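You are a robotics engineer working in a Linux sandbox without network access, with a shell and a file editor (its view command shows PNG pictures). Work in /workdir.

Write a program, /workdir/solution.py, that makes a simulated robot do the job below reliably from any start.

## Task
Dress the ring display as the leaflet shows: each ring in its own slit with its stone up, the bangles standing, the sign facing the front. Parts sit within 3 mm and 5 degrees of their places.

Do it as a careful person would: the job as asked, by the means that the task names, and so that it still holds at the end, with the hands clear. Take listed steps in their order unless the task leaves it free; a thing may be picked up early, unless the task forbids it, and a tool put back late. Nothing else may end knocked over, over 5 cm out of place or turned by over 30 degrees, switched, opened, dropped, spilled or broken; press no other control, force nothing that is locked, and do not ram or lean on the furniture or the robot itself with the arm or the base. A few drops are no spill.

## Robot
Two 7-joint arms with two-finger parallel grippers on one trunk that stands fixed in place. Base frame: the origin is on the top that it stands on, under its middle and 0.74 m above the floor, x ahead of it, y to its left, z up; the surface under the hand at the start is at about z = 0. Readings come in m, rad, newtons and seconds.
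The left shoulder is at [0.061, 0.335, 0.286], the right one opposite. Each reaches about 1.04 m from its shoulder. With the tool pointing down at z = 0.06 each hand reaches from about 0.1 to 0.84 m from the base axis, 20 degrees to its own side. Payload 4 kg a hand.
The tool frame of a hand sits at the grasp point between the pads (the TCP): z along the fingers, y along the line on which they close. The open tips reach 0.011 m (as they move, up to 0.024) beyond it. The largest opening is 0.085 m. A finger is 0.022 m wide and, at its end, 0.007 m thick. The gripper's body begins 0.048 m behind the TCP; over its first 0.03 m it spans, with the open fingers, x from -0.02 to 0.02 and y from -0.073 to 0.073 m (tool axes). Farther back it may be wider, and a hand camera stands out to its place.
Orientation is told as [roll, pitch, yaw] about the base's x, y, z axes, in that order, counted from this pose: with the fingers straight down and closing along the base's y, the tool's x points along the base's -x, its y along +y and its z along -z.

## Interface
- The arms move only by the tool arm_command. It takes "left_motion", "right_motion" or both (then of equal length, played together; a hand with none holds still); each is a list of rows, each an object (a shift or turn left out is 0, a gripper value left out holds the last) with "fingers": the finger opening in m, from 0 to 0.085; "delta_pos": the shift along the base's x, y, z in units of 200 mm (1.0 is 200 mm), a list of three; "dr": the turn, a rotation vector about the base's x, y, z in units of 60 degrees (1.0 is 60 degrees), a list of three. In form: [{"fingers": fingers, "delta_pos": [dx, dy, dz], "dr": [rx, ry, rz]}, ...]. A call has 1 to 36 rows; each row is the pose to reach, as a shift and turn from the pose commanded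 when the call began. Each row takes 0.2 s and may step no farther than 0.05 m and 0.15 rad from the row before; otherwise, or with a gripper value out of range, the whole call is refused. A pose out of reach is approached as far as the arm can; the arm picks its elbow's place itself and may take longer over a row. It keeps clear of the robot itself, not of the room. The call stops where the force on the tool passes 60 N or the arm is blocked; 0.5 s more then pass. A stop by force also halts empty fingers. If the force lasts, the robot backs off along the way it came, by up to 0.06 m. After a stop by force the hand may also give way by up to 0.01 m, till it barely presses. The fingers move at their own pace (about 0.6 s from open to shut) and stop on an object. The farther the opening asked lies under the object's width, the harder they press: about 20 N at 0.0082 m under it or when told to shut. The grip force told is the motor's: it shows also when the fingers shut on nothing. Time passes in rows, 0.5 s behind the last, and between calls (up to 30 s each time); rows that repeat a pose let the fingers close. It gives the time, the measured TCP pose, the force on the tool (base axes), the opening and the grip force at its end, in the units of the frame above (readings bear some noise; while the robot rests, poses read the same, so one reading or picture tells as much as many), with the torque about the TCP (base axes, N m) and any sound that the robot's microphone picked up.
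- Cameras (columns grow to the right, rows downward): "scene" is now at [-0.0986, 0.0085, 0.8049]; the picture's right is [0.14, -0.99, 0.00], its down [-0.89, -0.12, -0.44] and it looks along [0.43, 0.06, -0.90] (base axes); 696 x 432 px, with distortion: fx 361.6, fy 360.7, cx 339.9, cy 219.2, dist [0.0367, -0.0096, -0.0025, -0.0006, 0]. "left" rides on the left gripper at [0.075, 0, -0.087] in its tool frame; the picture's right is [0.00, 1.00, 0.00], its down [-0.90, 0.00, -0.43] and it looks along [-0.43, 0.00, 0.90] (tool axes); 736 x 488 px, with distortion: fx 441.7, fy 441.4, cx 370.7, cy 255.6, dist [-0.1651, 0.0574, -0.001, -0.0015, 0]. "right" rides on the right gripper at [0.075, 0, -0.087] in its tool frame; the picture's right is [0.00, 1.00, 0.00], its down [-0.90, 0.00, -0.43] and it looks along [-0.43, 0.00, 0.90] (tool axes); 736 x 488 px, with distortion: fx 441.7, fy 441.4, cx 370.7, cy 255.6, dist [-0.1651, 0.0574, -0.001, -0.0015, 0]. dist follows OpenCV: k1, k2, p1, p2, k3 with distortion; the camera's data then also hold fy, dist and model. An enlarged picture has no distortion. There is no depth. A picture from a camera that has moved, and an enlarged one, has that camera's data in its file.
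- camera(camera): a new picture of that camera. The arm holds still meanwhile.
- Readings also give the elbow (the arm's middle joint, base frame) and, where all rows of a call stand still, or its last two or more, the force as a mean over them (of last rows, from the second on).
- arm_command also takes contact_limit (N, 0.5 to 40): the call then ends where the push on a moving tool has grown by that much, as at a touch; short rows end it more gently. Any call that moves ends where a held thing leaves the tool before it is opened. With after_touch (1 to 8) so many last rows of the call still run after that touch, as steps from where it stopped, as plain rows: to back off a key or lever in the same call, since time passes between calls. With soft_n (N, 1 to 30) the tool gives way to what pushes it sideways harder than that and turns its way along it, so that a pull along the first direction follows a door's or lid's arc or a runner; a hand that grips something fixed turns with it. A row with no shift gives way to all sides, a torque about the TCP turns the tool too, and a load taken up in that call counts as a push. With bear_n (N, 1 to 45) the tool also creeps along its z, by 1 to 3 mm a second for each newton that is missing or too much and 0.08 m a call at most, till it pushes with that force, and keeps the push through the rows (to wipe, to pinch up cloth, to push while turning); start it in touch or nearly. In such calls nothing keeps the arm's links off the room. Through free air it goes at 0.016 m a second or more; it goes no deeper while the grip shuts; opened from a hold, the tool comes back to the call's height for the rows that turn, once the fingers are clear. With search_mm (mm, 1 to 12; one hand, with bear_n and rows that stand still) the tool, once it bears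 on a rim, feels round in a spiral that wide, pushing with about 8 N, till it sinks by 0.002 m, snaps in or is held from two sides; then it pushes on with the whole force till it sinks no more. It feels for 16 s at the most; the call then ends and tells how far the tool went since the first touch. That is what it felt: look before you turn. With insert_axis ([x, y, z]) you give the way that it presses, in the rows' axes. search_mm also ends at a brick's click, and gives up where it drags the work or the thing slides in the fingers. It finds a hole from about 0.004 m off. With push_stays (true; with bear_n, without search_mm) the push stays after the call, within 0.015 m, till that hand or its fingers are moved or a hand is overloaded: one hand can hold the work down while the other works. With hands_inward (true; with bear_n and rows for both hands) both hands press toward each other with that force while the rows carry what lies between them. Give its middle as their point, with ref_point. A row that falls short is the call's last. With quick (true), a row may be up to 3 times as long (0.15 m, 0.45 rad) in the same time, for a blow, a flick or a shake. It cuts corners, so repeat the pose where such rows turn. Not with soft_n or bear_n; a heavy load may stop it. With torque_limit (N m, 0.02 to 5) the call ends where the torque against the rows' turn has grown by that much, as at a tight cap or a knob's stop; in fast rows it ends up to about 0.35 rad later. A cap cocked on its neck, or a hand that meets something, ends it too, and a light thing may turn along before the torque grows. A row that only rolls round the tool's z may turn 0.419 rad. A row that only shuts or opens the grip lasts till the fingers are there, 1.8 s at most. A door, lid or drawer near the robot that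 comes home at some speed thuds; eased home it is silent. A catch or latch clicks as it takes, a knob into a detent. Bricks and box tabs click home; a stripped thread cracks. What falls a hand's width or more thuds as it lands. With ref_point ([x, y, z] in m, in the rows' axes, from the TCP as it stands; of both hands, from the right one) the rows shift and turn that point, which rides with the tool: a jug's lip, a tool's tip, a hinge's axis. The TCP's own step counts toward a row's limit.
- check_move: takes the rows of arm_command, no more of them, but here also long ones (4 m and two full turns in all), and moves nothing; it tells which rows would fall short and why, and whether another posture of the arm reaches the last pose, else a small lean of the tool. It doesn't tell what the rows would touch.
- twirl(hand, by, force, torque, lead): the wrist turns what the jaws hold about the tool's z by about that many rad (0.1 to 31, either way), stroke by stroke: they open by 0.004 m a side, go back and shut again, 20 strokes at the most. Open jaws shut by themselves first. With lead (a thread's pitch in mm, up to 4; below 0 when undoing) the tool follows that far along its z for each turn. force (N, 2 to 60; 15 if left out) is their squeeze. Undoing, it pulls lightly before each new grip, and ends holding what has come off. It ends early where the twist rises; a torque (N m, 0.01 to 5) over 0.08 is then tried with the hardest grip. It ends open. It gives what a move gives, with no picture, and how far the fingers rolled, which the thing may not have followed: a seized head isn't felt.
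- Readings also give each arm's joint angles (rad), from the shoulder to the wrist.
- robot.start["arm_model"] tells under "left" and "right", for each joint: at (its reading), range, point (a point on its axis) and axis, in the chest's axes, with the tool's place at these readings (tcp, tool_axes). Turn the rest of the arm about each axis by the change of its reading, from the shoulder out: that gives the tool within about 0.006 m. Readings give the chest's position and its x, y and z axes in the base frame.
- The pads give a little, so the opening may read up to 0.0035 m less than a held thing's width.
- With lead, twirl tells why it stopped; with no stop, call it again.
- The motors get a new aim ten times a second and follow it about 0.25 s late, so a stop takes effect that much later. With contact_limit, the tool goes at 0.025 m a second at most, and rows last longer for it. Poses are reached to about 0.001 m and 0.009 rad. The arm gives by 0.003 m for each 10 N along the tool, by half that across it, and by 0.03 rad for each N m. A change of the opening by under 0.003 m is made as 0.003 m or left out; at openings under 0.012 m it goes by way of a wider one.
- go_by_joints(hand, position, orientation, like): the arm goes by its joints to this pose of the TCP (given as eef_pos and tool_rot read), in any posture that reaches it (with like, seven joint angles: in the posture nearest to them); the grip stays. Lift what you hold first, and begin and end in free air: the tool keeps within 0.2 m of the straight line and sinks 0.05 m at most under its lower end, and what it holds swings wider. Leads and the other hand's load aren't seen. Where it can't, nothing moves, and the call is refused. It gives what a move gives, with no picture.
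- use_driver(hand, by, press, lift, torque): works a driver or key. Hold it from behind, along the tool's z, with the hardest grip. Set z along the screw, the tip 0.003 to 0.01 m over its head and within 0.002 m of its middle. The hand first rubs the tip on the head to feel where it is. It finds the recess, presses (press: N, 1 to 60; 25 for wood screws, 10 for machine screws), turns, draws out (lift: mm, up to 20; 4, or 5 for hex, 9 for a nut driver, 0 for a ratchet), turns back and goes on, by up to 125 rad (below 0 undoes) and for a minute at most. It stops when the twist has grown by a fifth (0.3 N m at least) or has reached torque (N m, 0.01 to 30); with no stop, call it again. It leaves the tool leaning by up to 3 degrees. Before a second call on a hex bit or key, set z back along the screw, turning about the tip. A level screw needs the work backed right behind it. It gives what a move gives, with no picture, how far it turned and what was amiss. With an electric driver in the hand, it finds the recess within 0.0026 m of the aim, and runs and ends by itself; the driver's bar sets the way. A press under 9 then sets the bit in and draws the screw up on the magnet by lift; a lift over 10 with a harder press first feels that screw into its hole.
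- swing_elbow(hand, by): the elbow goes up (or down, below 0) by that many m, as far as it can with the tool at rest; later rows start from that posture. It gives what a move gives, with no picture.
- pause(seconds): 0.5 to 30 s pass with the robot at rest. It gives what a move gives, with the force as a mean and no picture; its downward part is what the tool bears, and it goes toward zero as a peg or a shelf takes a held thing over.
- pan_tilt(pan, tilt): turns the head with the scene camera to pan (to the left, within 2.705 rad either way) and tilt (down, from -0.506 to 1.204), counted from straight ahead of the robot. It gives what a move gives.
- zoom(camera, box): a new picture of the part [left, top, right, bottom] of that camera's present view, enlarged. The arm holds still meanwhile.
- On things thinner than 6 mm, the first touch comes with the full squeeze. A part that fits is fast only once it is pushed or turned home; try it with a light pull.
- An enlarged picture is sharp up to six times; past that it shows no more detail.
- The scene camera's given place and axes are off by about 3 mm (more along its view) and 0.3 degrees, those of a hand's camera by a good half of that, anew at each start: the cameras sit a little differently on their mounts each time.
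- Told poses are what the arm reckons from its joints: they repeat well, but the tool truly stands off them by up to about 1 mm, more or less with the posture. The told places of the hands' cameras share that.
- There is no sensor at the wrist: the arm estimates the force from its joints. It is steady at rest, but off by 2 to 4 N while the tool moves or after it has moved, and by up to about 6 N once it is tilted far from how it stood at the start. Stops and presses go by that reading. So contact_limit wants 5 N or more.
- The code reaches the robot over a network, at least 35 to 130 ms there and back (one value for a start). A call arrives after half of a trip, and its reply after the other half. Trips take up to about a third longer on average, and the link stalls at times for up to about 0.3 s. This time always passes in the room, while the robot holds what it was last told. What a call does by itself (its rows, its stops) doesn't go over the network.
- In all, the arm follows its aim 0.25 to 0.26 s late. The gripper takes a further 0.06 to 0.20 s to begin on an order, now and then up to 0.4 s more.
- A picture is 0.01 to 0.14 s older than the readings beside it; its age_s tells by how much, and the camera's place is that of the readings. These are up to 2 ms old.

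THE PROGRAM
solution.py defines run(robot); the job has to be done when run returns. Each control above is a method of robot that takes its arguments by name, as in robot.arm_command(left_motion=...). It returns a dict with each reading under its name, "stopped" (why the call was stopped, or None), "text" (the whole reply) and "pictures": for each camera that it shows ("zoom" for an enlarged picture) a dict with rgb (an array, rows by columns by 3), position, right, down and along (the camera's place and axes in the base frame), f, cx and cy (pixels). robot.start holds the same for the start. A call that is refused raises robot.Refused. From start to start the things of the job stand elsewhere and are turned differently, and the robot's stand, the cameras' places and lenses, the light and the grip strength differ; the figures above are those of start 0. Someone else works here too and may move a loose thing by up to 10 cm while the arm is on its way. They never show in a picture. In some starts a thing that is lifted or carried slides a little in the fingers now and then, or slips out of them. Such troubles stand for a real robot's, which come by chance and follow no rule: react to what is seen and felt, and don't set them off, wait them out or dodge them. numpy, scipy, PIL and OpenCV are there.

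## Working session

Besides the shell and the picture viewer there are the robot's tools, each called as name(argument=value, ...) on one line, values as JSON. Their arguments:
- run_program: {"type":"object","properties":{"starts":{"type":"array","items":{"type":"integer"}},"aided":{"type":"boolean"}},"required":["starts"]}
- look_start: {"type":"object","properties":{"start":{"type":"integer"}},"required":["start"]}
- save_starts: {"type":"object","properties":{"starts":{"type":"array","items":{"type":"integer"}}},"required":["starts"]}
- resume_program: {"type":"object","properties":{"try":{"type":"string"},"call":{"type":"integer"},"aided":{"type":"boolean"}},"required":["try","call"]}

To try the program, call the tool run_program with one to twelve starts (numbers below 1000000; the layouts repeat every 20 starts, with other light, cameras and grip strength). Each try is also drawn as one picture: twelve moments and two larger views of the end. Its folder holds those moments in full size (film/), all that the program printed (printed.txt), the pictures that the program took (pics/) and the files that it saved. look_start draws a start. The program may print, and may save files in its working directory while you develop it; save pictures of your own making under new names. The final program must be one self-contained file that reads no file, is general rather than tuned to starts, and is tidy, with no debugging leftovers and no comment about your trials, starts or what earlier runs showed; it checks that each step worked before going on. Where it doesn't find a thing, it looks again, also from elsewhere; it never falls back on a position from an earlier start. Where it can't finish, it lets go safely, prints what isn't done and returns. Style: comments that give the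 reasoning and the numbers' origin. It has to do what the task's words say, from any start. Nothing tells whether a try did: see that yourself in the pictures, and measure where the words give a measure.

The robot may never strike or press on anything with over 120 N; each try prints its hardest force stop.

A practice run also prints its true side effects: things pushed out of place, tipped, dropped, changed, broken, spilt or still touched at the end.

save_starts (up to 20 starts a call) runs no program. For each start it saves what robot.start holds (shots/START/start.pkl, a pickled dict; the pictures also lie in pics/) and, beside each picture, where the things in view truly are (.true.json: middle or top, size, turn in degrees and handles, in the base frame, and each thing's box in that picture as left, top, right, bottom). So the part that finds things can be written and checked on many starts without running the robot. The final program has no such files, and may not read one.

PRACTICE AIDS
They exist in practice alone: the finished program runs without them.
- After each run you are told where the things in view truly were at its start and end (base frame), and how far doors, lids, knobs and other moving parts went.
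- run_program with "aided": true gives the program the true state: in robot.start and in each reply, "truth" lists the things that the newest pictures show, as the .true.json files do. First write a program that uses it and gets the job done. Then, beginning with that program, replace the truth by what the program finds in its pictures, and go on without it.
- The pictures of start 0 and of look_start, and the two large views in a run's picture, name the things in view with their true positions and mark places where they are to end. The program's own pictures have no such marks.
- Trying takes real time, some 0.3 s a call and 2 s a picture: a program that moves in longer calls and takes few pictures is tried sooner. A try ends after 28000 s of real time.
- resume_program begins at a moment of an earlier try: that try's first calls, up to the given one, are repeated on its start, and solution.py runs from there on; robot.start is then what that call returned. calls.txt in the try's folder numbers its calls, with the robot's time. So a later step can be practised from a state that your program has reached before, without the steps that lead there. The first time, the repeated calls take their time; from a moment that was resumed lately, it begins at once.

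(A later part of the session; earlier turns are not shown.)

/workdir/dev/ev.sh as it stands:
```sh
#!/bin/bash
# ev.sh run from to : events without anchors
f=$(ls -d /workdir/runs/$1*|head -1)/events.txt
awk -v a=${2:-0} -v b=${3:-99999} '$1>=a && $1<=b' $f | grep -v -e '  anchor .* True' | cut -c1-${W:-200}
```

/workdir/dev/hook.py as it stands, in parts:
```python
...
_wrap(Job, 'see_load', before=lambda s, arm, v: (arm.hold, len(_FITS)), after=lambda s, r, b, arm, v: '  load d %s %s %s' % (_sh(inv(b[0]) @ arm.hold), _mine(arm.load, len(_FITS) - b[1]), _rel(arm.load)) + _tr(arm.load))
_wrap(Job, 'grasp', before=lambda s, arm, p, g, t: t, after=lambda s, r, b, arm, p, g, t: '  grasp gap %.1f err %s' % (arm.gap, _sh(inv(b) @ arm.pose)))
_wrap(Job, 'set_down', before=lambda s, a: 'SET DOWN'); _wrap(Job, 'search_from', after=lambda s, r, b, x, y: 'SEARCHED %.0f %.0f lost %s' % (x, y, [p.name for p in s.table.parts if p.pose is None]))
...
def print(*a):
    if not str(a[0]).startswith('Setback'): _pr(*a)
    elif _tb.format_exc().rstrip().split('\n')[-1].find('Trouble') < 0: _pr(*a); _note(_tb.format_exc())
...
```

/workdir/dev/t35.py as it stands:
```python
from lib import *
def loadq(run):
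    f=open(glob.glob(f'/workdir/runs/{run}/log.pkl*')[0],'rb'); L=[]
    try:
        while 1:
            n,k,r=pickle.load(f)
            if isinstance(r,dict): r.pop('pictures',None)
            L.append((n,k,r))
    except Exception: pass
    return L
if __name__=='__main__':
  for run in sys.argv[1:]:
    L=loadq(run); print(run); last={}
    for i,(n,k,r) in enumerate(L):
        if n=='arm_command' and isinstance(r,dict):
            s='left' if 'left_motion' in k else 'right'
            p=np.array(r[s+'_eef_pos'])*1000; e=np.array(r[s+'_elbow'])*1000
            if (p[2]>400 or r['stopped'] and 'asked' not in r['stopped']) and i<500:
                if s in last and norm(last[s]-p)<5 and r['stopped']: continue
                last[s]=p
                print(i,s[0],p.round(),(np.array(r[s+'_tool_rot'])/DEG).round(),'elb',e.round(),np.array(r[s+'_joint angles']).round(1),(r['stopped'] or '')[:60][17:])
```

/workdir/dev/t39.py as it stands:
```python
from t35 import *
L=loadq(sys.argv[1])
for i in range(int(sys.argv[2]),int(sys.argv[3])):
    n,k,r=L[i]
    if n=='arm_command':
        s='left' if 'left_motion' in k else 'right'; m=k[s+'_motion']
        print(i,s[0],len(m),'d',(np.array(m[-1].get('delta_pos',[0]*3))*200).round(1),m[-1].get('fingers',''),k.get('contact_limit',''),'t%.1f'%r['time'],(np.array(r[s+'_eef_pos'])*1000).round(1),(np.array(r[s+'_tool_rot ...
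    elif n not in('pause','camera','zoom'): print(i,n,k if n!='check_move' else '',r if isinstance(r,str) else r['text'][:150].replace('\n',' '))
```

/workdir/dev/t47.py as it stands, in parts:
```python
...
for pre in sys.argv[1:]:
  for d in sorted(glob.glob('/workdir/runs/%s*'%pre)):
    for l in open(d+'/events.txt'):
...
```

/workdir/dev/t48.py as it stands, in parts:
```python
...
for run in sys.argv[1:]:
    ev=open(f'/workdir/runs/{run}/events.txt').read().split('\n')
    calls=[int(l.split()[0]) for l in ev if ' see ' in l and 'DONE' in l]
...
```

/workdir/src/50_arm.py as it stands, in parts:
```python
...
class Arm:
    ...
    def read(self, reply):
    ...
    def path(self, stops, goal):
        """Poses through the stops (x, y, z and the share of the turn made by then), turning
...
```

run_program(starts=[68,69,70,71,72,73,74,80,81,82,83,84], aided=true)

```text
start 68: the program ran to its end; ended at 1000 s after 774 calls; force stops 0; side effects: none; picture: runs/028_start68/film.png
truly, at the start (base frame, m): empty ring frame middle [0.162, 0.242, 0.018], turned -74.0 degrees; slotted ring pad middle [0.378, 0.229, 0.018], turned 114.0 degrees; empty ring frame middle [0.182, 0.369, 0.019], turned -122.0 degrees; slotted ring pad middle [0.418, 0.324, 0.016], turned -125.0 degrees; white pearl cocktail ring middle [0.219, -0.2, 0.03], turned -90.0 degrees; pink cocktail ring middle [0.191, -0.135, 0.029], turned -90.0 degrees; red cocktail ring middle [0.275, -0.2, 0.029], turned -90.0 degrees; orange cocktail ring middle [0.247, -0.135, 0.029], turned -90.0 degrees; blue cocktail ring middle [0.191, -0.2, 0.029], turned -90.0 degrees; green cocktail ring middle [0.275, -0.135, 0.029], turned -90.0 degrees; purple cocktail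 ring middle [0.247, -0.2, 0.029], turned -90.0 degrees; black cocktail ring middle [0.219, -0.135, 0.029], turned -90.0 degrees; slotted bangle block middle [0.416, -0.264, 0.021], turned -157.0 degrees; round gold display bangle middle [0.369, -0.155, 0.045], turned -90.0 degrees; round silver display bangle middle [0.331, -0.155, 0.045], turned -90.0 degrees; new season sign middle [0.385, 0.09, 0.047], turned -90.0 degrees
truly, at the end (base frame, m): empty ring frame middle [0.254, 0.133, 0.03], turned -90.0 degrees; slotted ring pad middle [0.254, 0.132, 0.033], turned 90.0 degrees; empty ring frame middle [0.255, 0.066, 0.03], turned -90.0 degrees; slotted ring pad middle [0.255, 0.066, 0.033], turned -90.0 degrees; white pearl cocktail ring middle [0.285, 0.132, 0.047], turned -89.0 degrees; pink cocktail ring middle [0.264, 0.132, 0.046], turned 91.0 degrees; red cocktail ring middle [0.243, 0.132, 0.046], turned 90.0 degrees; orange cocktail ring middle [0.222, 0.133, 0.046], turned -90.0 degrees; blue cocktail ring middle [0.287, 0.066, 0.046], turned 90.0 degrees; green cocktail ring middle [0.265, 0.065, 0.046], turned 90.0 degrees; purple cocktail ring middle [0.244, 0.065, 0.046], turned -89.0 degrees; black cocktail ring middle [0.223, 0.065, 0.046], turned 90.0 degrees; slotted bangle block middle [0.255, -0.018, 0.033], turned 90.0 degrees; round gold display bangle middle [0.239, -0.017, 0.064], turned -90.0 degrees; round silver display bangle middle [0.271, -0.018, 0.064], turned -90.0 degrees; new season sign middle [0.321, -0.018, 0.064], turned -90.0 degrees
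The display is dressed.

start 69: the program ran to its end; ended at 764 s after 598 calls; force stops 0; side effects: none; picture: runs/028_start69/film.png
truly, at the start (base frame, m): empty ring frame middle [0.241, 0.077, 0.019], turned -98.0 degrees; slotted ring pad middle [0.33, 0.104, 0.018], turned 176.0 degrees; empty ring frame middle [0.136, 0.201, 0.019], turned 89.0 degrees; slotted ring pad middle [0.238, 0.274, 0.015], turned -29.0 degrees; white pearl cocktail ring middle [0.169, -0.35, 0.03], turned -90.0 degrees; pink cocktail ring middle [0.141, -0.285, 0.029], turned -90.0 degrees; red cocktail ring middle [0.225, -0.35, 0.029], turned -90.0 degrees; orange cocktail ring middle [0.197, -0.285, 0.029], turned -90.0 degrees; blue cocktail ring middle [0.141, -0.35, 0.029], turned -90.0 degrees; green cocktail ring middle [0.225, -0.285, 0.029], turned -90.0 degrees; purple cocktail ring middle [0.197, -0.35, 0.029], turned -90.0 degrees; black cocktail ring middle [0.169, -0.285, 0.029], turned -90.0 degrees; slotted bangle block middle [0.345, -0.395, 0.022], turned -7.0 degrees; round gold display bangle middle [0.319, -0.305, 0.045], turned -90.0 degrees; round silver display bangle middle [0.281, -0.305, 0.045], turned -90.0 degrees; new season sign middle [0.335, -0.06, 0.047], turned -90.0 degrees
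truly, at the end (base frame, m): empty ring frame middle [0.204, -0.017, 0.03], turned -90.0 degrees; slotted ring pad middle [0.205, -0.085, 0.033], turned 90.0 degrees; empty ring frame middle [0.204, -0.084, 0.03], turned 90.0 degrees; slotted ring pad middle [0.204, -0.017, 0.033], turned -90.0 degrees; white pearl cocktail ring middle [0.236, -0.017, 0.047], turned 90.0 degrees; pink cocktail ring middle [0.214, -0.016, 0.046], turned -90.0 degrees; red cocktail ring middle [0.193, -0.016, 0.046], turned 90.0 degrees; orange cocktail ring middle [0.172, -0.016, 0.046], turned -90.0 degrees; blue cocktail ring middle [0.237, -0.085, 0.046], turned 90.0 degrees; green cocktail ring middle [0.215, -0.085, 0.046], turned -91.0 degrees; purple cocktail ring middle [0.194, -0.085, 0.046], turned 89.0 degrees; black cocktail ring middle [0.173, -0.084, 0.046], turned -90.0 degrees; slotted bangle block middle [0.204, -0.169, 0.033], turned 90.0 degrees; round gold display bangle middle [0.188, -0.169, 0.064], turned -90.0 degrees; round silver display bangle middle [0.221, -0.169, 0.064], turned -90.0 degrees; new season sign middle [0.27, -0.169, 0.064], turned -90.0 degrees
The display is dressed.

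start 70: the program ran to its end; ended at 697 s after 556 calls; force stops 0; side effects: none; picture: runs/028_start70/film.png
truly, at the start (base frame, m): empty ring frame middle [0.163, 0.175, 0.018], turned -97.0 degrees; slotted ring pad middle [0.396, 0.19, 0.018], turned -14.0 degrees; empty ring frame middle [0.357, 0.369, 0.016], turned 134.0 degrees; slotted ring pad middle [0.235, 0.344, 0.018], turned 164.0 degrees; white pearl cocktail ring middle [0.219, -0.25, 0.03], turned -90.0 degrees; pink cocktail ring middle [0.191, -0.185, 0.029], turned -90.0 degrees; red cocktail ring middle [0.275, -0.25, 0.029], turned -90.0 degrees; orange cocktail ring middle [0.247, -0.185, 0.029], turned -90.0 degrees; blue cocktail ring middle [0.191, -0.25, 0.029], turned -90.0 degrees; purple cocktail ring middle [0.247, -0.25, 0.029], turned -90.0 degrees; black cocktail ring middle [0.219, -0.185, 0.029], turned -90.0 degrees; slotted bangle block middle [0.364, -0.294, 0.022], turned 1.0 degrees; round gold display bangle middle [0.369, -0.205, 0.045], turned -90.0 degrees; round silver display bangle middle [0.331, -0.205, 0.045], turned -90.0 degrees; new season sign middle [0.385, 0.04, 0.047], turned -90.0 degrees; ring display leaflet middle [0.559, -0.037, 0.133], turned -91.0 degrees
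truly, at the end (base frame, m): empty ring frame middle [0.254, 0.083, 0.03], turned 90.0 degrees; slotted ring pad middle [0.255, 0.083, 0.033], turned 90.0 degrees; empty ring frame middle [0.254, 0.016, 0.03], turned 90.0 degrees; slotted ring pad middle [0.254, 0.015, 0.033], turned 90.0 degrees; red cocktail ring middle [0.244, 0.083, 0.046], turned 91.0 degrees; orange cocktail ring middle [0.223, 0.083, 0.046], turned -91.0 degrees; blue cocktail ring middle [0.286, 0.016, 0.046], turned 90.0 degrees; green cocktail ring middle [0.264, 0.015, 0.046], turned 90.0 degrees; purple cocktail ring middle [0.243, 0.016, 0.046], turned 90.0 degrees; black cocktail ring middle [0.222, 0.016, 0.046], turned -90.0 degrees; slotted bangle block middle [0.254, -0.068, 0.033], turned 90.0 degrees; round gold display bangle middle [0.238, -0.068, 0.064], turned -90.0 degrees; round silver display bangle middle [0.27, -0.068, 0.064], turned -90.0 degrees; new season sign middle [0.32, -0.068, 0.064], turned -89.0 degrees
The display is dressed.

start 71: the program ran to its end; ended at 840 s after 680 calls; force stops 0; side effects: none; picture: runs/028_start71/film.png
truly, at the start (base frame, m): empty ring frame middle [0.176, 0.242, 0.019], turned 145.0 degrees; slotted ring pad middle [0.414, 0.228, 0.017], turned -24.0 degrees; empty ring frame middle [0.43, 0.369, 0.016], turned 64.0 degrees; slotted ring pad middle [0.27, 0.414, 0.016], turned -21.0 degrees; pink cocktail ring middle [0.191, -0.135, 0.029], turned -90.0 degrees; red cocktail ring middle [0.275, -0.2, 0.029], turned -90.0 degrees; orange cocktail ring middle [0.247, -0.135, 0.029], turned -90.0 degrees; blue cocktail ring middle [0.191, -0.2, 0.029], turned -90.0 degrees; green cocktail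 ring middle [0.275, -0.135, 0.029], turned -90.0 degrees; purple cocktail ring middle [0.247, -0.2, 0.029], turned -90.0 degrees; black cocktail ring middle [0.219, -0.135, 0.029], turned -90.0 degrees; slotted bangle block middle [0.42, -0.237, 0.02], turned 77.0 degrees; round gold display bangle middle [0.369, -0.155, 0.045], turned -90.0 degrees; round silver display bangle middle [0.331, -0.155, 0.045], turned -90.0 degrees; new season sign middle [0.385, 0.09, 0.047], turned -90.0 degrees; ring display leaflet middle [0.567, 0.058, 0.133], turned -88.0 degrees
truly, at the end (base frame, m): empty ring frame middle [0.255, 0.133, 0.03], turned 90.0 degrees; slotted ring pad middle [0.255, 0.132, 0.033], turned 90.0 degrees; empty ring frame middle [0.255, 0.066, 0.03], turned -90.0 degrees; slotted ring pad middle [0.255, 0.066, 0.033], turned -90.0 degrees; red cocktail ring middle [0.245, 0.133, 0.046], turned 90.0 degrees; orange cocktail ring middle [0.224, 0.132, 0.046], turned -90.0 degrees; green cocktail ring middle [0.266, 0.066, 0.046], turned 90.0 degrees; purple cocktail ring middle [0.245, 0.066, 0.046], turned 90.0 degrees; black cocktail ring middle [0.223, 0.066, 0.046], turned -90.0 degrees; slotted bangle block middle [0.255, -0.018, 0.033], turned 90.0 degrees; round gold display bangle middle [0.239, -0.018, 0.064], turned -90.0 degrees; round silver display bangle middle [0.271, -0.018, 0.064], turned -90.0 degrees; new season sign middle [0.32, -0.019, 0.064], turned -89.0 degrees
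The display is dressed.

start 72: the program ran to its end; ended at 698 s after 542 calls; force stops 0; side effects: none; picture: runs/028_start72/film.png
truly, at the start (base frame, m): empty ring frame middle [0.23, 0.14, 0.019], turned -90.0 degrees; slotted ring pad middle [0.425, 0.125, 0.014], turned -8.0 degrees; empty ring frame middle [0.22, 0.289, 0.019], turned 137.0 degrees; slotted ring pad middle [0.402, 0.244, 0.018], turned 99.0 degrees; white pearl cocktail ring middle [0.219, -0.3, 0.03], turned -90.0 degrees; pink cocktail ring middle [0.191, -0.235, 0.029], turned -90.0 degrees; red cocktail ring middle [0.275, -0.3, 0.029], turned -90.0 degrees; orange cocktail ring middle [0.247, -0.235, 0.029], turned -90.0 degrees; blue cocktail ring middle [0.191, -0.3, 0.029], turned -90.0 degrees; green cocktail ring middle [0.275, -0.235, 0.029], turned -90.0 degrees; purple cocktail ring middle [0.247, -0.3, 0.029], turned -90.0 degrees; black cocktail ring middle [0.219, -0.235, 0.029], turned -90.0 degrees; slotted bangle block middle [0.412, -0.386, 0.021], turned 94.0 degrees; round gold display bangle middle [0.369, -0.255, 0.045], turned -90.0 degrees; round silver display bangle middle [0.331, -0.255, 0.045], turned -90.0 degrees; new season sign middle [0.385, -0.01, 0.047], turned -90.0 degrees
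truly, at the end (base frame, m): empty ring frame middle [0.254, 0.034, 0.03], turned -90.0 degrees; slotted ring pad middle [0.254, 0.033, 0.033], turned -90.0 degrees; empty ring frame middle [0.255, -0.034, 0.03], turned 90.0 degrees; slotted ring pad middle [0.255, -0.034, 0.033], turned 90.0 degrees; white pearl cocktail ring middle [0.286, 0.034, 0.047], turned 90.0 degrees; pink cocktail ring middle [0.265, 0.034, 0.046], turned 90.0 degrees; red cocktail ring middle [0.244, 0.034, 0.046], turned -91.0 degrees; orange cocktail ring middle [0.223, 0.034, 0.046], turned -90.0 degrees; blue cocktail ring middle [0.287, -0.033, 0.046], turned 90.0 degrees; green cocktail ring middle [0.265, -0.034, 0.046], turned 90.0 degrees; purple cocktail ring middle [0.244, -0.033, 0.046], turned 90.0 degrees; black cocktail ring middle [0.223, -0.033, 0.046], turned -90.0 degrees; slotted bangle block middle [0.255, -0.118, 0.033], turned -90.0 degrees; round gold display bangle middle [0.239, -0.118, 0.064], turned -90.0 degrees; round silver display bangle middle [0.271, -0.118, 0.064], turned -90.0 degrees; new season sign middle [0.321, -0.118, 0.064], turned -90.0 degrees
The display is dressed.

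start 73: the program ran to its end; ended at 789 s after 644 calls; force stops 0; side effects: none; picture: runs/028_start73/film.png
truly, at the start (base frame, m): empty ring frame middle [0.178, 0.174, 0.019], turned -94.0 degrees; slotted ring pad middle [0.411, 0.153, 0.018], turned -145.0 degrees; empty ring frame middle [0.294, 0.235, 0.019], turned 175.0 degrees; slotted ring pad middle [0.257, 0.348, 0.018], turned -113.0 degrees; white pearl cocktail ring middle [0.219, -0.25, 0.03], turned -90.0 degrees; pink cocktail ring middle [0.191, -0.185, 0.029], turned -90.0 degrees; red cocktail ring middle [0.275, -0.25, 0.029], turned -90.0 degrees; orange cocktail ring middle [0.247, -0.185, 0.029], turned -90.0 degrees; blue cocktail ring middle [0.191, -0.25, 0.029], turned -90.0 degrees; green cocktail ring middle [0.275, -0.185, 0.029], turned -90.0 degrees; purple cocktail ring middle [0.247, -0.25, 0.029], turned -90.0 degrees; black cocktail ring middle [0.219, -0.185, 0.029], turned -90.0 degrees; slotted bangle block middle [0.391, -0.319, 0.022], turned -85.0 degrees; round gold display bangle middle [0.369, -0.205, 0.045], turned -90.0 degrees; round silver display bangle middle [0.331, -0.205, 0.045], turned -90.0 degrees; new season sign middle [0.385, 0.04, 0.047], turned -90.0 degrees
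truly, at the end (base frame, m): empty ring frame middle [0.253, 0.016, 0.03], turned -90.0 degrees; slotted ring pad middle [0.253, 0.016, 0.033], turned 90.0 degrees; empty ring frame middle [0.253, 0.083, 0.03], turned 90.0 degrees; slotted ring pad middle [0.253, 0.083, 0.033], turned 90.0 degrees; white pearl cocktail ring middle [0.285, 0.083, 0.047], turned 90.0 degrees; pink cocktail ring middle [0.263, 0.083, 0.046], turned 90.0 degrees; red cocktail ring middle [0.242, 0.082, 0.046], turned 91.0 degrees; orange cocktail ring middle [0.221, 0.083, 0.046], turned -89.0 degrees; blue cocktail ring middle [0.285, 0.015, 0.046], turned 89.0 degrees; green cocktail ring middle [0.264, 0.016, 0.046], turned 89.0 degrees; purple cocktail ring middle [0.242, 0.015, 0.046], turned 90.0 degrees; black cocktail ring middle [0.221, 0.016, 0.046], turned -90.0 degrees; slotted bangle block middle [0.255, -0.068, 0.033], turned -90.0 degrees; round gold display bangle middle [0.239, -0.068, 0.064], turned -90.0 degrees; round silver display bangle middle [0.271, -0.068, 0.064], turned -90.0 degrees; new season sign middle [0.32, -0.068, 0.064], turned -90.0 degrees
The display is dressed.

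start 74: the program ran to its end; ended at 927 s after 776 calls; force stops 0; side effects: none; picture: runs/028_start74/film.png
truly, at the start (base frame, m): empty ring frame middle [0.16, 0.179, 0.017], turned 91.0 degrees; slotted ring pad middle [0.359, 0.219, 0.018], turned -68.0 degrees; empty ring frame middle [0.241, 0.263, 0.019], turned -67.0 degrees; slotted ring pad middle [0.422, 0.327, 0.016], turned -80.0 degrees; white pearl cocktail ring middle [0.219, -0.25, 0.03], turned -90.0 degrees; pink cocktail ring middle [0.191, -0.185, 0.029], turned -90.0 degrees; red cocktail ring middle [0.275, -0.25, 0.029], turned -90.0 degrees; orange cocktail ring middle [0.247, -0.185, 0.029], turned -90.0 degrees; blue cocktail ring middle [0.191, -0.25, 0.029], turned -90.0 degrees; green cocktail ring middle [0.301, -0.2, 0.021], turned -76.0 degrees; purple cocktail ring middle [0.247, -0.25, 0.029], turned -90.0 degrees; black cocktail ring middle [0.219, -0.185, 0.029], turned -90.0 degrees; slotted bangle block middle [0.393, -0.338, 0.022], turned -91.0 degrees; round gold display bangle middle [0.369, -0.205, 0.045], turned -90.0 degrees; round silver display bangle middle [0.331, -0.205, 0.045], turned -90.0 degrees; new season sign middle [0.385, 0.04, 0.047], turned -90.0 degrees
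truly, at the end (base frame, m): empty ring frame middle [0.254, 0.083, 0.03], turned -90.0 degrees; slotted ring pad middle [0.254, 0.083, 0.033], turned -90.0 degrees; empty ring frame middle [0.253, 0.016, 0.03], turned -90.0 degrees; slotted ring pad middle [0.253, 0.016, 0.033], turned -90.0 degrees; white pearl cocktail ring middle [0.286, 0.082, 0.047], turned 90.0 degrees; pink cocktail ring middle [0.265, 0.083, 0.046], turned 90.0 degrees; red cocktail ring middle [0.243, 0.083, 0.046], turned 90.0 degrees; orange cocktail ring middle [0.222, 0.083, 0.046], turned -90.0 degrees; blue cocktail ring middle [0.284, 0.017, 0.046], turned -89.0 degrees; green cocktail ring middle [0.263, 0.016, 0.046], turned 90.0 degrees; purple cocktail ring middle [0.242, 0.016, 0.046], turned 90.0 degrees; black cocktail ring middle [0.221, 0.016, 0.046], turned -89.0 degrees; slotted bangle block middle [0.254, -0.068, 0.033], turned -90.0 degrees; round gold display bangle middle [0.238, -0.068, 0.064], turned -90.0 degrees; round silver display bangle middle [0.27, -0.068, 0.064], turned -91.0 degrees; new season sign middle [0.319, -0.067, 0.064], turned -90.0 degrees
The display is dressed.

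start 80: the program ran to its end; ended at 662 s after 546 calls; force stops 0; side effects: none; picture: runs/028_start80/film.png
truly, at the start (base frame, m): empty ring frame middle [0.266, 0.194, 0.019], turned -92.0 degrees; slotted ring pad middle [0.413, 0.147, 0.017], turned -36.0 degrees; empty ring frame middle [0.19, 0.286, 0.019], turned -49.0 degrees; slotted ring pad middle [0.378, 0.318, 0.018], turned -4.0 degrees; red cocktail ring middle [0.275, -0.25, 0.029], turned -90.0 degrees; blue cocktail ring middle [0.191, -0.25, 0.029], turned -90.0 degrees; green cocktail ring middle [0.275, -0.185, 0.029], turned -90.0 degrees; slotted bangle block middle [0.39, -0.321, 0.022], turned -134.0 degrees; round gold display bangle middle [0.369, -0.205, 0.045], turned -90.0 degrees; round silver display bangle middle [0.331, -0.205, 0.045], turned -90.0 degrees; new season sign middle [0.385, 0.04, 0.047], turned -90.0 degrees; ring display leaflet middle [0.57, 0.033, 0.133], turned -89.0 degrees; display deck middle [0.268, 0.0, 0.023], turned -90.0 degrees; ring display board middle [0.288, 0.0, 0.014], turned -90.0 degrees; pink polishing cloth middle [0.341, -0.484, 0.039], its own corners [[0.388, -0.407, 0.016], [0.348, -0.47, 0.005], [0.377, -0.586, 0.063], [0.296, -0.441, 0.041]], 23% lying open; cloth basket middle [0.423, -0.5, 0.04], turned -90.0 degrees
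truly, at the end (base frame, m): empty ring frame middle [0.255, 0.016, 0.03], turned -90.0 degrees; slotted ring pad middle [0.255, 0.083, 0.033], turned -90.0 degrees; empty ring frame middle [0.255, 0.083, 0.03], turned -90.0 degrees; slotted ring pad middle [0.255, 0.016, 0.033], turned -90.0 degrees; red cocktail ring middle [0.245, 0.083, 0.046], turned 90.0 degrees; orange cocktail ring middle [0.223, 0.083, 0.046], turned -90.0 degrees; blue cocktail ring middle [0.287, 0.016, 0.046], turned 89.0 degrees; green cocktail ring middle [0.266, 0.015, 0.046], turned 90.0 degrees; purple cocktail ring middle [0.244, 0.016, 0.046], turned 90.0 degrees; black cocktail ring middle [0.223, 0.016, 0.046], turned -90.0 degrees; slotted bangle block middle [0.255, -0.068, 0.033], turned -90.0 degrees; round gold display bangle middle [0.239, -0.068, 0.064], turned -91.0 degrees; round silver display bangle middle [0.271, -0.068, 0.064], turned -90.0 degrees; new season sign middle [0.321, -0.068, 0.064], turned -90.0 degrees
The display is dressed.

start 81: the program ran to its end; ended at 807 s after 669 calls; force stops 0; side effects: none; picture: runs/028_start81/film.png
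truly, at the start (base frame, m): empty ring frame middle [0.23, 0.09, 0.019], turned -90.0 degrees; slotted ring pad middle [0.394, 0.085, 0.018], turned 57.0 degrees; empty ring frame middle [0.157, 0.161, 0.017], turned 89.0 degrees; slotted ring pad middle [0.44, 0.189, 0.014], turned 75.0 degrees; white pearl cocktail ring middle [0.219, -0.35, 0.03], turned -90.0 degrees; pink cocktail ring middle [0.191, -0.285, 0.029], turned -90.0 degrees; red cocktail ring middle [0.275, -0.35, 0.029], turned -90.0 degrees; orange cocktail ring middle [0.247, -0.285, 0.029], turned -90.0 degrees; blue cocktail ring middle [0.191, -0.35, 0.029], turned -90.0 degrees; green cocktail ring middle [0.275, -0.285, 0.029], turned -90.0 degrees; purple cocktail ring middle [0.247, -0.35, 0.029], turned -90.0 degrees; black cocktail ring middle [0.219, -0.285, 0.029], turned -90.0 degrees; slotted bangle block middle [0.324, -0.42, 0.022], turned 30.0 degrees; round gold display bangle middle [0.369, -0.305, 0.045], turned -90.0 degrees; round silver display bangle middle [0.331, -0.305, 0.045], turned -90.0 degrees; new season sign middle [0.385, -0.06, 0.047], turned -90.0 degrees
truly, at the end (base frame, m): empty ring frame middle [0.255, -0.084, 0.03], turned -90.0 degrees; slotted ring pad middle [0.255, -0.016, 0.033], turned 90.0 degrees; empty ring frame middle [0.255, -0.016, 0.03], turned -90.0 degrees; slotted ring pad middle [0.254, -0.084, 0.033], turned 90.0 degrees; white pearl cocktail ring middle [0.286, -0.016, 0.047], turned 90.0 degrees; pink cocktail ring middle [0.266, -0.016, 0.046], turned 90.0 degrees; red cocktail ring middle [0.244, -0.016, 0.046], turned 90.0 degrees; orange cocktail ring middle [0.223, -0.016, 0.046], turned -89.0 degrees; blue cocktail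 ring middle [0.286, -0.084, 0.046], turned 91.0 degrees; green cocktail ring middle [0.265, -0.084, 0.046], turned 91.0 degrees; purple cocktail ring middle [0.244, -0.083, 0.046], turned 91.0 degrees; black cocktail ring middle [0.223, -0.084, 0.046], turned -90.0 degrees; slotted bangle block middle [0.255, -0.168, 0.033], turned 90.0 degrees; round gold display bangle middle [0.239, -0.168, 0.064], turned -91.0 degrees; round silver display bangle middle [0.271, -0.168, 0.064], turned -90.0 degrees; new season sign middle [0.32, -0.168, 0.064], turned -89.0 degrees
The display is dressed.

start 82: the program ran to its end; ended at 723 s after 586 calls; force stops 0; side effects: none; picture: runs/028_start82/film.png
truly, at the start (base frame, m): empty ring frame middle [0.171, 0.25, 0.019], turned -66.0 degrees; slotted ring pad middle [0.397, 0.235, 0.018], turned 26.0 degrees; empty ring frame middle [0.23, 0.325, 0.019], turned -90.0 degrees; slotted ring pad middle [0.308, 0.406, 0.017], turned -76.0 degrees; white pearl cocktail ring middle [0.219, -0.2, 0.03], turned -90.0 degrees; pink cocktail ring middle [0.191, -0.135, 0.029], turned -90.0 degrees; red cocktail ring middle [0.275, -0.2, 0.029], turned -90.0 degrees; orange cocktail ring middle [0.247, -0.135, 0.029], turned -90.0 degrees; blue cocktail ring middle [0.191, -0.2, 0.029], turned -90.0 degrees; green cocktail ring middle [0.275, -0.135, 0.029], turned -90.0 degrees; purple cocktail ring middle [0.247, -0.2, 0.029], turned -90.0 degrees; black cocktail ring middle [0.219, -0.135, 0.029], turned -90.0 degrees; slotted bangle block middle [0.42, -0.264, 0.02], turned 101.0 degrees; round gold display bangle middle [0.369, -0.155, 0.045], turned -90.0 degrees; round silver display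 bangle middle [0.331, -0.155, 0.045], turned -90.0 degrees; new season sign middle [0.385, 0.09, 0.047], turned -90.0 degrees
truly, at the end (base frame, m): empty ring frame middle [0.254, 0.134, 0.03], turned -90.0 degrees; slotted ring pad middle [0.255, 0.134, 0.033], turned -90.0 degrees; empty ring frame middle [0.255, 0.066, 0.03], turned -90.0 degrees; slotted ring pad middle [0.255, 0.066, 0.033], turned -90.0 degrees; pink cocktail ring middle [0.265, 0.134, 0.046], turned 89.0 degrees; red cocktail ring middle [0.244, 0.134, 0.046], turned 89.0 degrees; orange cocktail ring middle [0.223, 0.134, 0.046], turned -90.0 degrees; blue cocktail ring middle [0.287, 0.067, 0.046], turned 90.0 degrees; green cocktail ring middle [0.266, 0.067, 0.046], turned 90.0 degrees; purple cocktail ring middle [0.245, 0.066, 0.046], turned 91.0 degrees; black cocktail ring middle [0.224, 0.067, 0.046], turned -90.0 degrees; slotted bangle block middle [0.255, -0.019, 0.033], turned 90.0 degrees; round gold display bangle middle [0.239, -0.019, 0.064], turned -90.0 degrees; round silver display bangle middle [0.271, -0.018, 0.064], turned -90.0 degrees; new season sign middle [0.32, -0.018, 0.064], turned -90.0 degrees
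The display is dressed.

start 83: the program ran to its end; ended at 755 s after 617 calls; force stops 0; side effects: none; picture: runs/028_start83/film.png
truly, at the start (base frame, m): empty ring frame middle [0.23, 0.19, 0.019], turned -90.0 degrees; slotted ring pad middle [0.348, 0.19, 0.018], turned -90.0 degrees; empty ring frame middle [0.186, 0.284, 0.019], turned 169.0 degrees; slotted ring pad middle [0.302, 0.294, 0.018], turned 28.0 degrees; white pearl cocktail ring middle [0.219, -0.25, 0.03], turned -90.0 degrees; pink cocktail ring middle [0.191, -0.185, 0.029], turned -90.0 degrees; red cocktail ring middle [0.275, -0.25, 0.029], turned -90.0 degrees; orange cocktail ring middle [0.247, -0.185, 0.029], turned -90.0 degrees; blue cocktail ring middle [0.191, -0.25, 0.029], turned -90.0 degrees; green cocktail ring middle [0.275, -0.185, 0.029], turned -90.0 degrees; purple cocktail ring middle [0.247, -0.25, 0.029], turned -90.0 degrees; black cocktail ring middle [0.219, -0.185, 0.029], turned -90.0 degrees; slotted bangle block middle [0.414, -0.294, 0.021], turned 160.0 degrees; round gold display bangle middle [0.369, -0.205, 0.045], turned -90.0 degrees; round silver display bangle middle [0.331, -0.205, 0.045], turned -90.0 degrees; new season sign middle [0.385, 0.04, 0.048], turned -90.0 degrees
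truly, at the end (base frame, m): empty ring frame middle [0.254, 0.083, 0.03], turned -90.0 degrees; slotted ring pad middle [0.253, 0.016, 0.033], turned -90.0 degrees; empty ring frame middle [0.253, 0.016, 0.03], turned 90.0 degrees; slotted ring pad middle [0.254, 0.084, 0.033], turned -90.0 degrees; white pearl cocktail ring middle [0.286, 0.083, 0.047], turned 90.0 degrees; pink cocktail ring middle [0.265, 0.083, 0.046], turned 91.0 degrees; red cocktail ring middle [0.243, 0.083, 0.046], turned 89.0 degrees; orange cocktail ring middle [0.222, 0.084, 0.046], turned -90.0 degrees; blue cocktail ring middle [0.285, 0.016, 0.046], turned 90.0 degrees; green cocktail ring middle [0.264, 0.016, 0.046], turned 90.0 degrees; purple cocktail ring middle [0.242, 0.016, 0.046], turned 90.0 degrees; black cocktail ring middle [0.221, 0.016, 0.046], turned -89.0 degrees; slotted bangle block middle [0.255, -0.069, 0.033], turned 90.0 degrees; round gold display bangle middle [0.239, -0.068, 0.064], turned -90.0 degrees; round silver display bangle middle [0.271, -0.069, 0.064], turned -90.0 degrees; new season sign middle [0.321, -0.068, 0.064], turned -90.0 degrees
The display is dressed.

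start 84: the program ran to its end; ended at 819 s after 642 calls; force stops 0; side effects: none; picture: runs/028_start84/film.png
truly, at the start (base frame, m): empty ring frame middle [0.23, 0.09, 0.019], turned -90.0 degrees; slotted ring pad middle [0.382, 0.096, 0.018], turned -15.0 degrees; empty ring frame middle [0.182, 0.211, 0.019], turned 42.0 degrees; slotted ring pad middle [0.339, 0.245, 0.018], turned 30.0 degrees; white pearl cocktail ring middle [0.219, -0.35, 0.03], turned -90.0 degrees; pink cocktail ring middle [0.154, -0.301, 0.004], turned 165.0 degrees; red cocktail ring middle [0.275, -0.35, 0.029], turned -90.0 degrees; orange cocktail ring middle [0.247, -0.285, 0.029], turned -90.0 degrees; blue cocktail ring middle [0.191, -0.35, 0.029], turned -90.0 degrees; green cocktail ring middle [0.275, -0.285, 0.029], turned -90.0 degrees; purple cocktail ring middle [0.247, -0.35, 0.029], turned -90.0 degrees; black cocktail ring middle [0.219, -0.285, 0.029], turned -90.0 degrees; slotted bangle block middle [0.35, -0.41, 0.022], turned -90.0 degrees; round gold display bangle middle [0.369, -0.305, 0.045], turned -90.0 degrees; round silver display bangle middle [0.331, -0.305, 0.045], turned -90.0 degrees; new season sign middle [0.385, -0.06, 0.047], turned -90.0 degrees
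truly, at the end (base frame, m): empty ring frame middle [0.254, -0.084, 0.03], turned -90.0 degrees; slotted ring pad middle [0.254, -0.084, 0.033], turned -90.0 degrees; empty ring frame middle [0.254, -0.018, 0.03], turned -90.0 degrees; slotted ring pad middle [0.254, -0.018, 0.033], turned -90.0 degrees; white pearl cocktail ring middle [0.286, -0.018, 0.047], turned 91.0 degrees; pink cocktail ring middle [0.264, -0.018, 0.046], turned 89.0 degrees; red cocktail ring middle [0.243, -0.018, 0.046], turned 90.0 degrees; orange cocktail ring middle [0.222, -0.018, 0.046], turned -90.0 degrees; blue cocktail ring middle [0.286, -0.084, 0.046], turned 90.0 degrees; green cocktail ring middle [0.265, -0.084, 0.046], turned 90.0 degrees; purple cocktail ring middle [0.243, -0.084, 0.046], turned 90.0 degrees; black cocktail ring middle [0.222, -0.084, 0.046], turned 90.0 degrees; slotted bangle block middle [0.255, -0.168, 0.033], turned -90.0 degrees; round gold display bangle middle [0.238, -0.168, 0.064], turned -90.0 degrees; round silver display bangle middle [0.271, -0.167, 0.064], turned -90.0 degrees; new season sign middle [0.32, -0.168, 0.064], turned -90.0 degrees
The display is dressed.
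```

```bash
cd /workdir/dev; cat > t49.py <<'E'
# last truth of every ring, and the troubles
from t35 import *
import glob,os,re
for d in sorted(glob.glob('/workdir/runs/%s*'%sys.argv[1])):
    run=os.path.basename(d); L=loadq(run); last={}
    for n,k,r in L:
        if isinstance(r,dict) and r.get('truth'):
            tr=r['truth']; tr=tr['things'] if isinstance(tr,dict) else tr
            for x in tr:
                if 'cocktail' in x['name'] or 'season' in x['name']: last[x['name'].replace('white ','').split()[0]]=x
    ev=open(d+'/events.txt').read()
    print(run,' '.join('%s%d%s'%(k[:3],x['tilt'],'' if abs(x['centre'][2]-(.064 if k=='new' else .0465))<.0011 else '!!') for k,x in sorted(last.items())),'takes',ev.count('grasp gap'))
    print('    ','; '.join(m[0]+' '+m[1].replace('the ','') for m in re.findall(r'(\d+) +[\d.]+ (?:TROUBLE|REFUSED) (.*)',ev))[:900], 'TRACEBACK'*('Traceback' in ev))
E
python t49.py 028
```

```text
028_start68 bla3 blu3 gre2 new2 ora2 pea1 pin3 pur2 red3 takes 22
     257 pearl ring did not go in; 267 pearl ring did not go in; 278 pearl ring did not go in; 288 pearl ring did not go in; 298 pearl ring did not go in; 308 pearl ring did not go in; 608 block slipped out of fingers; 631 block is not where it was 
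028_start69 bla2 blu2 gre2 new0 ora4 pea3 pin1 pur1 red3 takes 19
     363 no way for left arm 
028_start70 bla2 blu2 gre3 new0 ora4 pea3 pin1 pur3 red2 takes 17
     497 silver bangle slipped out of fingers 
028_start71 bla1 blu1 gre3 new0 ora2 pea1 pin2 pur3 red2 takes 20
     57 frame has slid in fingers; 83 frame is not where it was 
028_start72 bla1 blu2 gre1 new1 ora3 pea4 pin3 pur4 red3 takes 17
      
028_start73 bla2 blu2 gre4 new0 ora3 pea2 pin1 pur3 red4 takes 20
     173 orange ring has slid in fingers; 328 purple ring has slid in fingers; 589 sign slipped out of fingers 
028_start74 bla3 blu2 gre4 new2 ora2 pea1 pin4 pur3 red3 takes 21
     354 no room or no reach for hand at green ring; 364 green ring lies otherwise than it seemed to; 390 green ring did not go in; 401 green ring did not go in; 411 green ring did not go in; 421 green ring did not go in; 431 green ring did not go in; 441 green ring did not go in; 512 green ring has slid in fingers; 519 green ring has slid in fingers 
028_start80 bla2 blu3 gre3 new1 ora2 pea4 pin3 pur3 red1 takes 17
      
028_start81 bla1 blu0 gre0 new0 ora2 pea2 pin4 pur1 red2 takes 21
     131 pad is not where it was 
028_start82 bla2 blu2 gre1 new0 ora3 pea1 pin2 pur4 red2 takes 18
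     264 pink ring did not go in; 272 pink ring has slid in fingers 
028_start83 bla1 blu2 gre2 new2 ora2 pea1 pin1 pur2 red2 takes 18
     146 pad is not where it was; 565 sign did not go in 
028_start84 bla0 blu4 gre3 new0 ora1 pea3 pin3 pur3 red3 takes 20
     275 no room or no reach for hand at pink ring; 275 no room for fingers at pink ring; 275 no room for fingers at pink ring; 275 no room for fingers at pink ring; 275 no room for fingers at pink ring 
```

```bash
cd /workdir; W=200 dev/ev.sh 028_start68 236 268; W=200 dev/ev.sh 028_start68 308 400 | grep -E 'SET|SURVEY|TAKE|grasp|release' | head -8; echo; W=200 dev/ev.sh 028_start74 364 402; cd dev; python t39.py 028_start68 254 257 | cut -c1-200;  python t39.py 028_start74 387 390 | cut -c1-200
```

```text
 237  320.2   see pearl ring (214.0 -208.3 25.6|-2.4 0.3 0.3) q0.59 c0.61 s0.18 / *q0.59 c0.61 s0.17 m0.33  T [ 219 -200   30] tilt 1
 241  323.2   see pearl ring (214.0 -208.5 25.5|-1.9 -0.1 0.5) q0.56 c1.28 s0.33 / *q0.56 c1.28 s0.33 m0.33  T [ 219 -200   30] tilt 1
 243  327.1   grasp gap 9.9 err (0.0 -0.6 0.4|-0.2 0.1 0.3)
 245  329.8 PUT pearl ring (214.0 -208.2 54.6|-2.1 -0.1 0.2) left w10 c0.0 C2 tool (209.0 -206.9 88.4|2.1 0.2 -179.8) -> (285.1 124.4 76.7|0.0 0.1 0.3) 
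 254  341.9   load d (-1.0 1.2 -0.8|4.8 3.4 -1.8) *q0.36 c0.56 s0.01 / q0.46 c0.36 s0.04 off (-0.2 0.7 20.8|4.9 3.4 -1.8)T [285 133  69] tilt 6
 254  341.9   host d (0.2 0.0 0.0|0.0 -0.0 -0.1) q0.66 c0.72 s0.26
 256  346.1   touch F [-1.3  0.2  2.4] off (-0.3 -0.5 6.2|0.0 0.2 -0.1)
 257  347.6 TROUBLE the pearl ring did not go in
 257  347.6 PUT pearl ring (281.1 124.7 63.5|0.0 0.3 -179.7) left w9 c0.0 C1 tool (286.9 123.3 97.8|4.9 3.0 2.4) -> (286.3 122.9 77.2|4.9 3.3 2.4) 
 264  352.4   load d (-1.7 0.6 -0.5|2.7 5.7 -0.1) *q0.43 c0.49 s0.04 / q0.42 c0.50 s0.06 off (-1.8 0.4 20.7|2.7 5.7 -0.3)T [286 134  69] tilt 5
 264  352.4   host d (0.1 -0.0 0.0|0.0 -0.0 -0.0) q0.66 c0.71 s0.25
 266  356.4   touch F [-2.5  1.4  3.8] off (0.1 -0.5 7.0|-0.0 0.0 0.1)
 267  357.7 TROUBLE the pearl ring did not go in
 267  357.7 PUT pearl ring (280.6 124.3 63.5|-0.0 0.1 -179.6) left w9 c0.0 C2 tool (288.2 121.8 97.6|7.9 8.8 3.1) -> (288.2 121.8 77.0|7.9 8.9 3.0) 
 308  399.8 SET DOWN
 311  405.6   release  F [-3.5  0.5  2.2]
 327  421.1 SURVEY (262.5 41.7 24.1|0.0 0.0 0.1) pearl ring (331.6 290.6 17.9|-1.5 -1.1 161.6)
 327  421.1 TAKE pearl ring (331.6 290.6 17.9|-1.5 -1.1 161.6) right w10 c0.0 C4 tool (327.2 291.2 52.1|-1.5 -1.1 161.6) -> (285.1 124.3 77.1|0.0 -0.0 0.2) 
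 340  445.6   grasp gap 9.9 err (0.8 -0.4 -0.5|-0.0 -0.1 0.2)
 354  466.5   release off (0.3 0.2 -0.1|-0.0 -0.0 0.1) F [-2.2 -0.6  0.6]
 358  471.4 TAKE black ring (213.7 -143.0 25.5|-0.1 0.7 0.0) left w12 c0.0 C3 tool (209.1 -143.0 60.1|0.1 -0.7 -180.0) -> (212.0 56.9 77.5|0.0 -0.0 -179.8) 
 375  500.9   grasp gap 12.5 err (0.4 -0.4 -0.6|0.0 -0.2 -0.1)

 364  449.4   see green ring (303.9 -197.1 18.8|1.7 30.4 -1.0) *q0.41 c0.85 s0.07 m0.05  T [ 301 -199   21] tilt 32
 364  449.4 TROUBLE the green ring lies otherwise than it seemed to
 364  449.4 TAKE green ring (303.9 -197.1 18.8|1.7 30.4 -1.0) right w12 c2.0 C13 tool (306.8 -198.1 52.4|-1.5 -6.4 178.3) -> (282.4 17.3 73.4|-0.0 24.0 -0.2) 
 369  452.7   see green ring (306.1 -197.6 18.1|2.9 25.3 1.9) *q0.36 c0.84 s0.05 m0.25  T [ 301 -199   21] tilt 32
 373  455.2   see green ring (304.7 -197.4 19.6|3.3 29.7 -4.5) *q0.31 c1.72 s-0.01 m0.35  T [ 301 -199   21] tilt 32
 375  458.2   grasp gap 11.6 err (0.4 -0.2 -0.5|0.1 0.0 0.2)
 377  460.5 PUT green ring (304.2 -197.7 55.6|3.3 29.8 -4.7) right w12 c0.0 C7 tool (307.0 -199.7 89.7|-2.9 -5.8 173.9) -> (282.2 17.3 74.0|-0.0 24.0 -0.2) 
 381  467.3   swing  [0.2688, -0.2239, 0.6352]
 387  473.2   load d (-0.1 0.1 -0.7|0.7 0.8 2.6) *q0.31 c0.46 s-0.00 / q0.34 c0.47 s0.01 off (-0.4 0.8 21.3|0.6 0.8 2.5)T [266  17  65] tilt 5
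 387  473.2   host d (0.1 -0.3 0.0|0.0 0.0 -0.0) q0.63 c0.54 s0.18
 389  476.9   touch F [ 1.2 -1.   2.5] off (0.2 -0.2 9.7|-0.0 0.1 -0.0)
 390  478.0 TROUBLE the green ring did not go in
 390  478.0 PUT green ring (267.8 16.6 63.0|-0.0 0.1 179.7) right w12 c0.0 C7 tool (282.5 15.6 94.6|0.8 24.8 -2.5) -> (282.6 16.1 74.5|0.8 24.9 -2.5) 
 392  479.8   swing  [0.272, -0.1579, 0.606]
 398  483.9   load d (0.0 -0.2 -0.6|-0.5 -0.1 -0.5) *q0.30 c0.47 s-0.00 / q0.33 c0.46 s0.01 off (0.1 -0.1 20.6|-0.4 -0.0 -0.5)T [265  17  65] tilt 4
 398  483.9   host d (0.2 0.2 0.0|0.0 0.0 0.2) q0.60 c0.52 s0.15
 400  487.4   touch F [ 0.7 -0.6  1.6] off (0.4 -0.5 9.1|0.0 0.1 -0.1)
 401  488.6 TROUBLE the green ring did not go in
 401  488.6 PUT green ring (268.2 17.5 63.1|0.0 0.1 179.8) right w12 c0.0 C7 tool (282.8 16.7 95.4|0.2 24.7 -2.2) -> (282.8 16.6 75.1|0.2 24.8 -2.0) 
255 l 3 d [ 2.2 -2.  -7.5]  6 t343.8 [292.7 131.4  89.2] [5.  3.1 2.3] gap 9.1 25.0 [-1.5  0.5  0.7] [ 0.4  0.5 -0.4  2.2  0.3  0.7  2.1] 
256 l 9 d [  0.    0.  -12.5]  6 t346.1 [292.4 131.5  82.7] [4.9 3.1 2.3] gap 9.1 25.0 [-1.3  0.2  2.4] [ 0.4  0.5 -0.4  2.2  0.3  0.6  2. ] stopped in row 8 (left hand): the force on the tool changed
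388 r 3 d [ 0.2 -0.7 -8.3]  6 t475.0 [279.7  15.7  86. ] [ 0.8 24.9 -2.5] gap 11.6 25.6 [ 0.5 -0.8  1. ] [ 0.4  0.8 -0.6  1.7  0.1  1.   2.1] 
389 r 9 d [  0.    0.  -12.5]  6 t476.9 [279.8  16.2  83. ] [ 0.8 24.8 -2.5] gap 11.6 26.1 [ 1.2 -1.   2.5] [ 0.4  0.8 -0.6  1.7  0.1  1.   2.1] stopped in row 6 (right hand): the force on the tool ch
```

```bash
cd /workdir/dev; cat t38.py | head -30; python t38.py 028_start68:241,254,264 028_start74:373,387,398
```

```text
from lib import *
def pics(run,calls):
    f=open(glob.glob(f'/workdir/runs/{run}/log.pkl*')[0],'rb'); out={}; i=0
    while i<=max(calls):
        n,k,r=pickle.load(f)
        if i in calls: out[i]=cv2.imdecode(list(r['pictures'].values())[0]['rgb'],1)[...,::-1]
        i+=1
    return [out[c] for c in calls]
if __name__=='__main__':
    ims=[];lab=[]
    for a in sys.argv[1:]:
        run,c=a.split(':'); c=[int(x) for x in c.split(',')]; ims+=pics(run,c); lab+=[f'{run} {x}' for x in c]
    s=1 if len(ims)<=4 else .7
    mont([cv2.resize(np.ascontiguousarray(i),None,fx=s,fy=s,interpolation=cv2.INTER_AREA) for i in ims],2 if len(ims)<=4 else 3,labels=lab)
```

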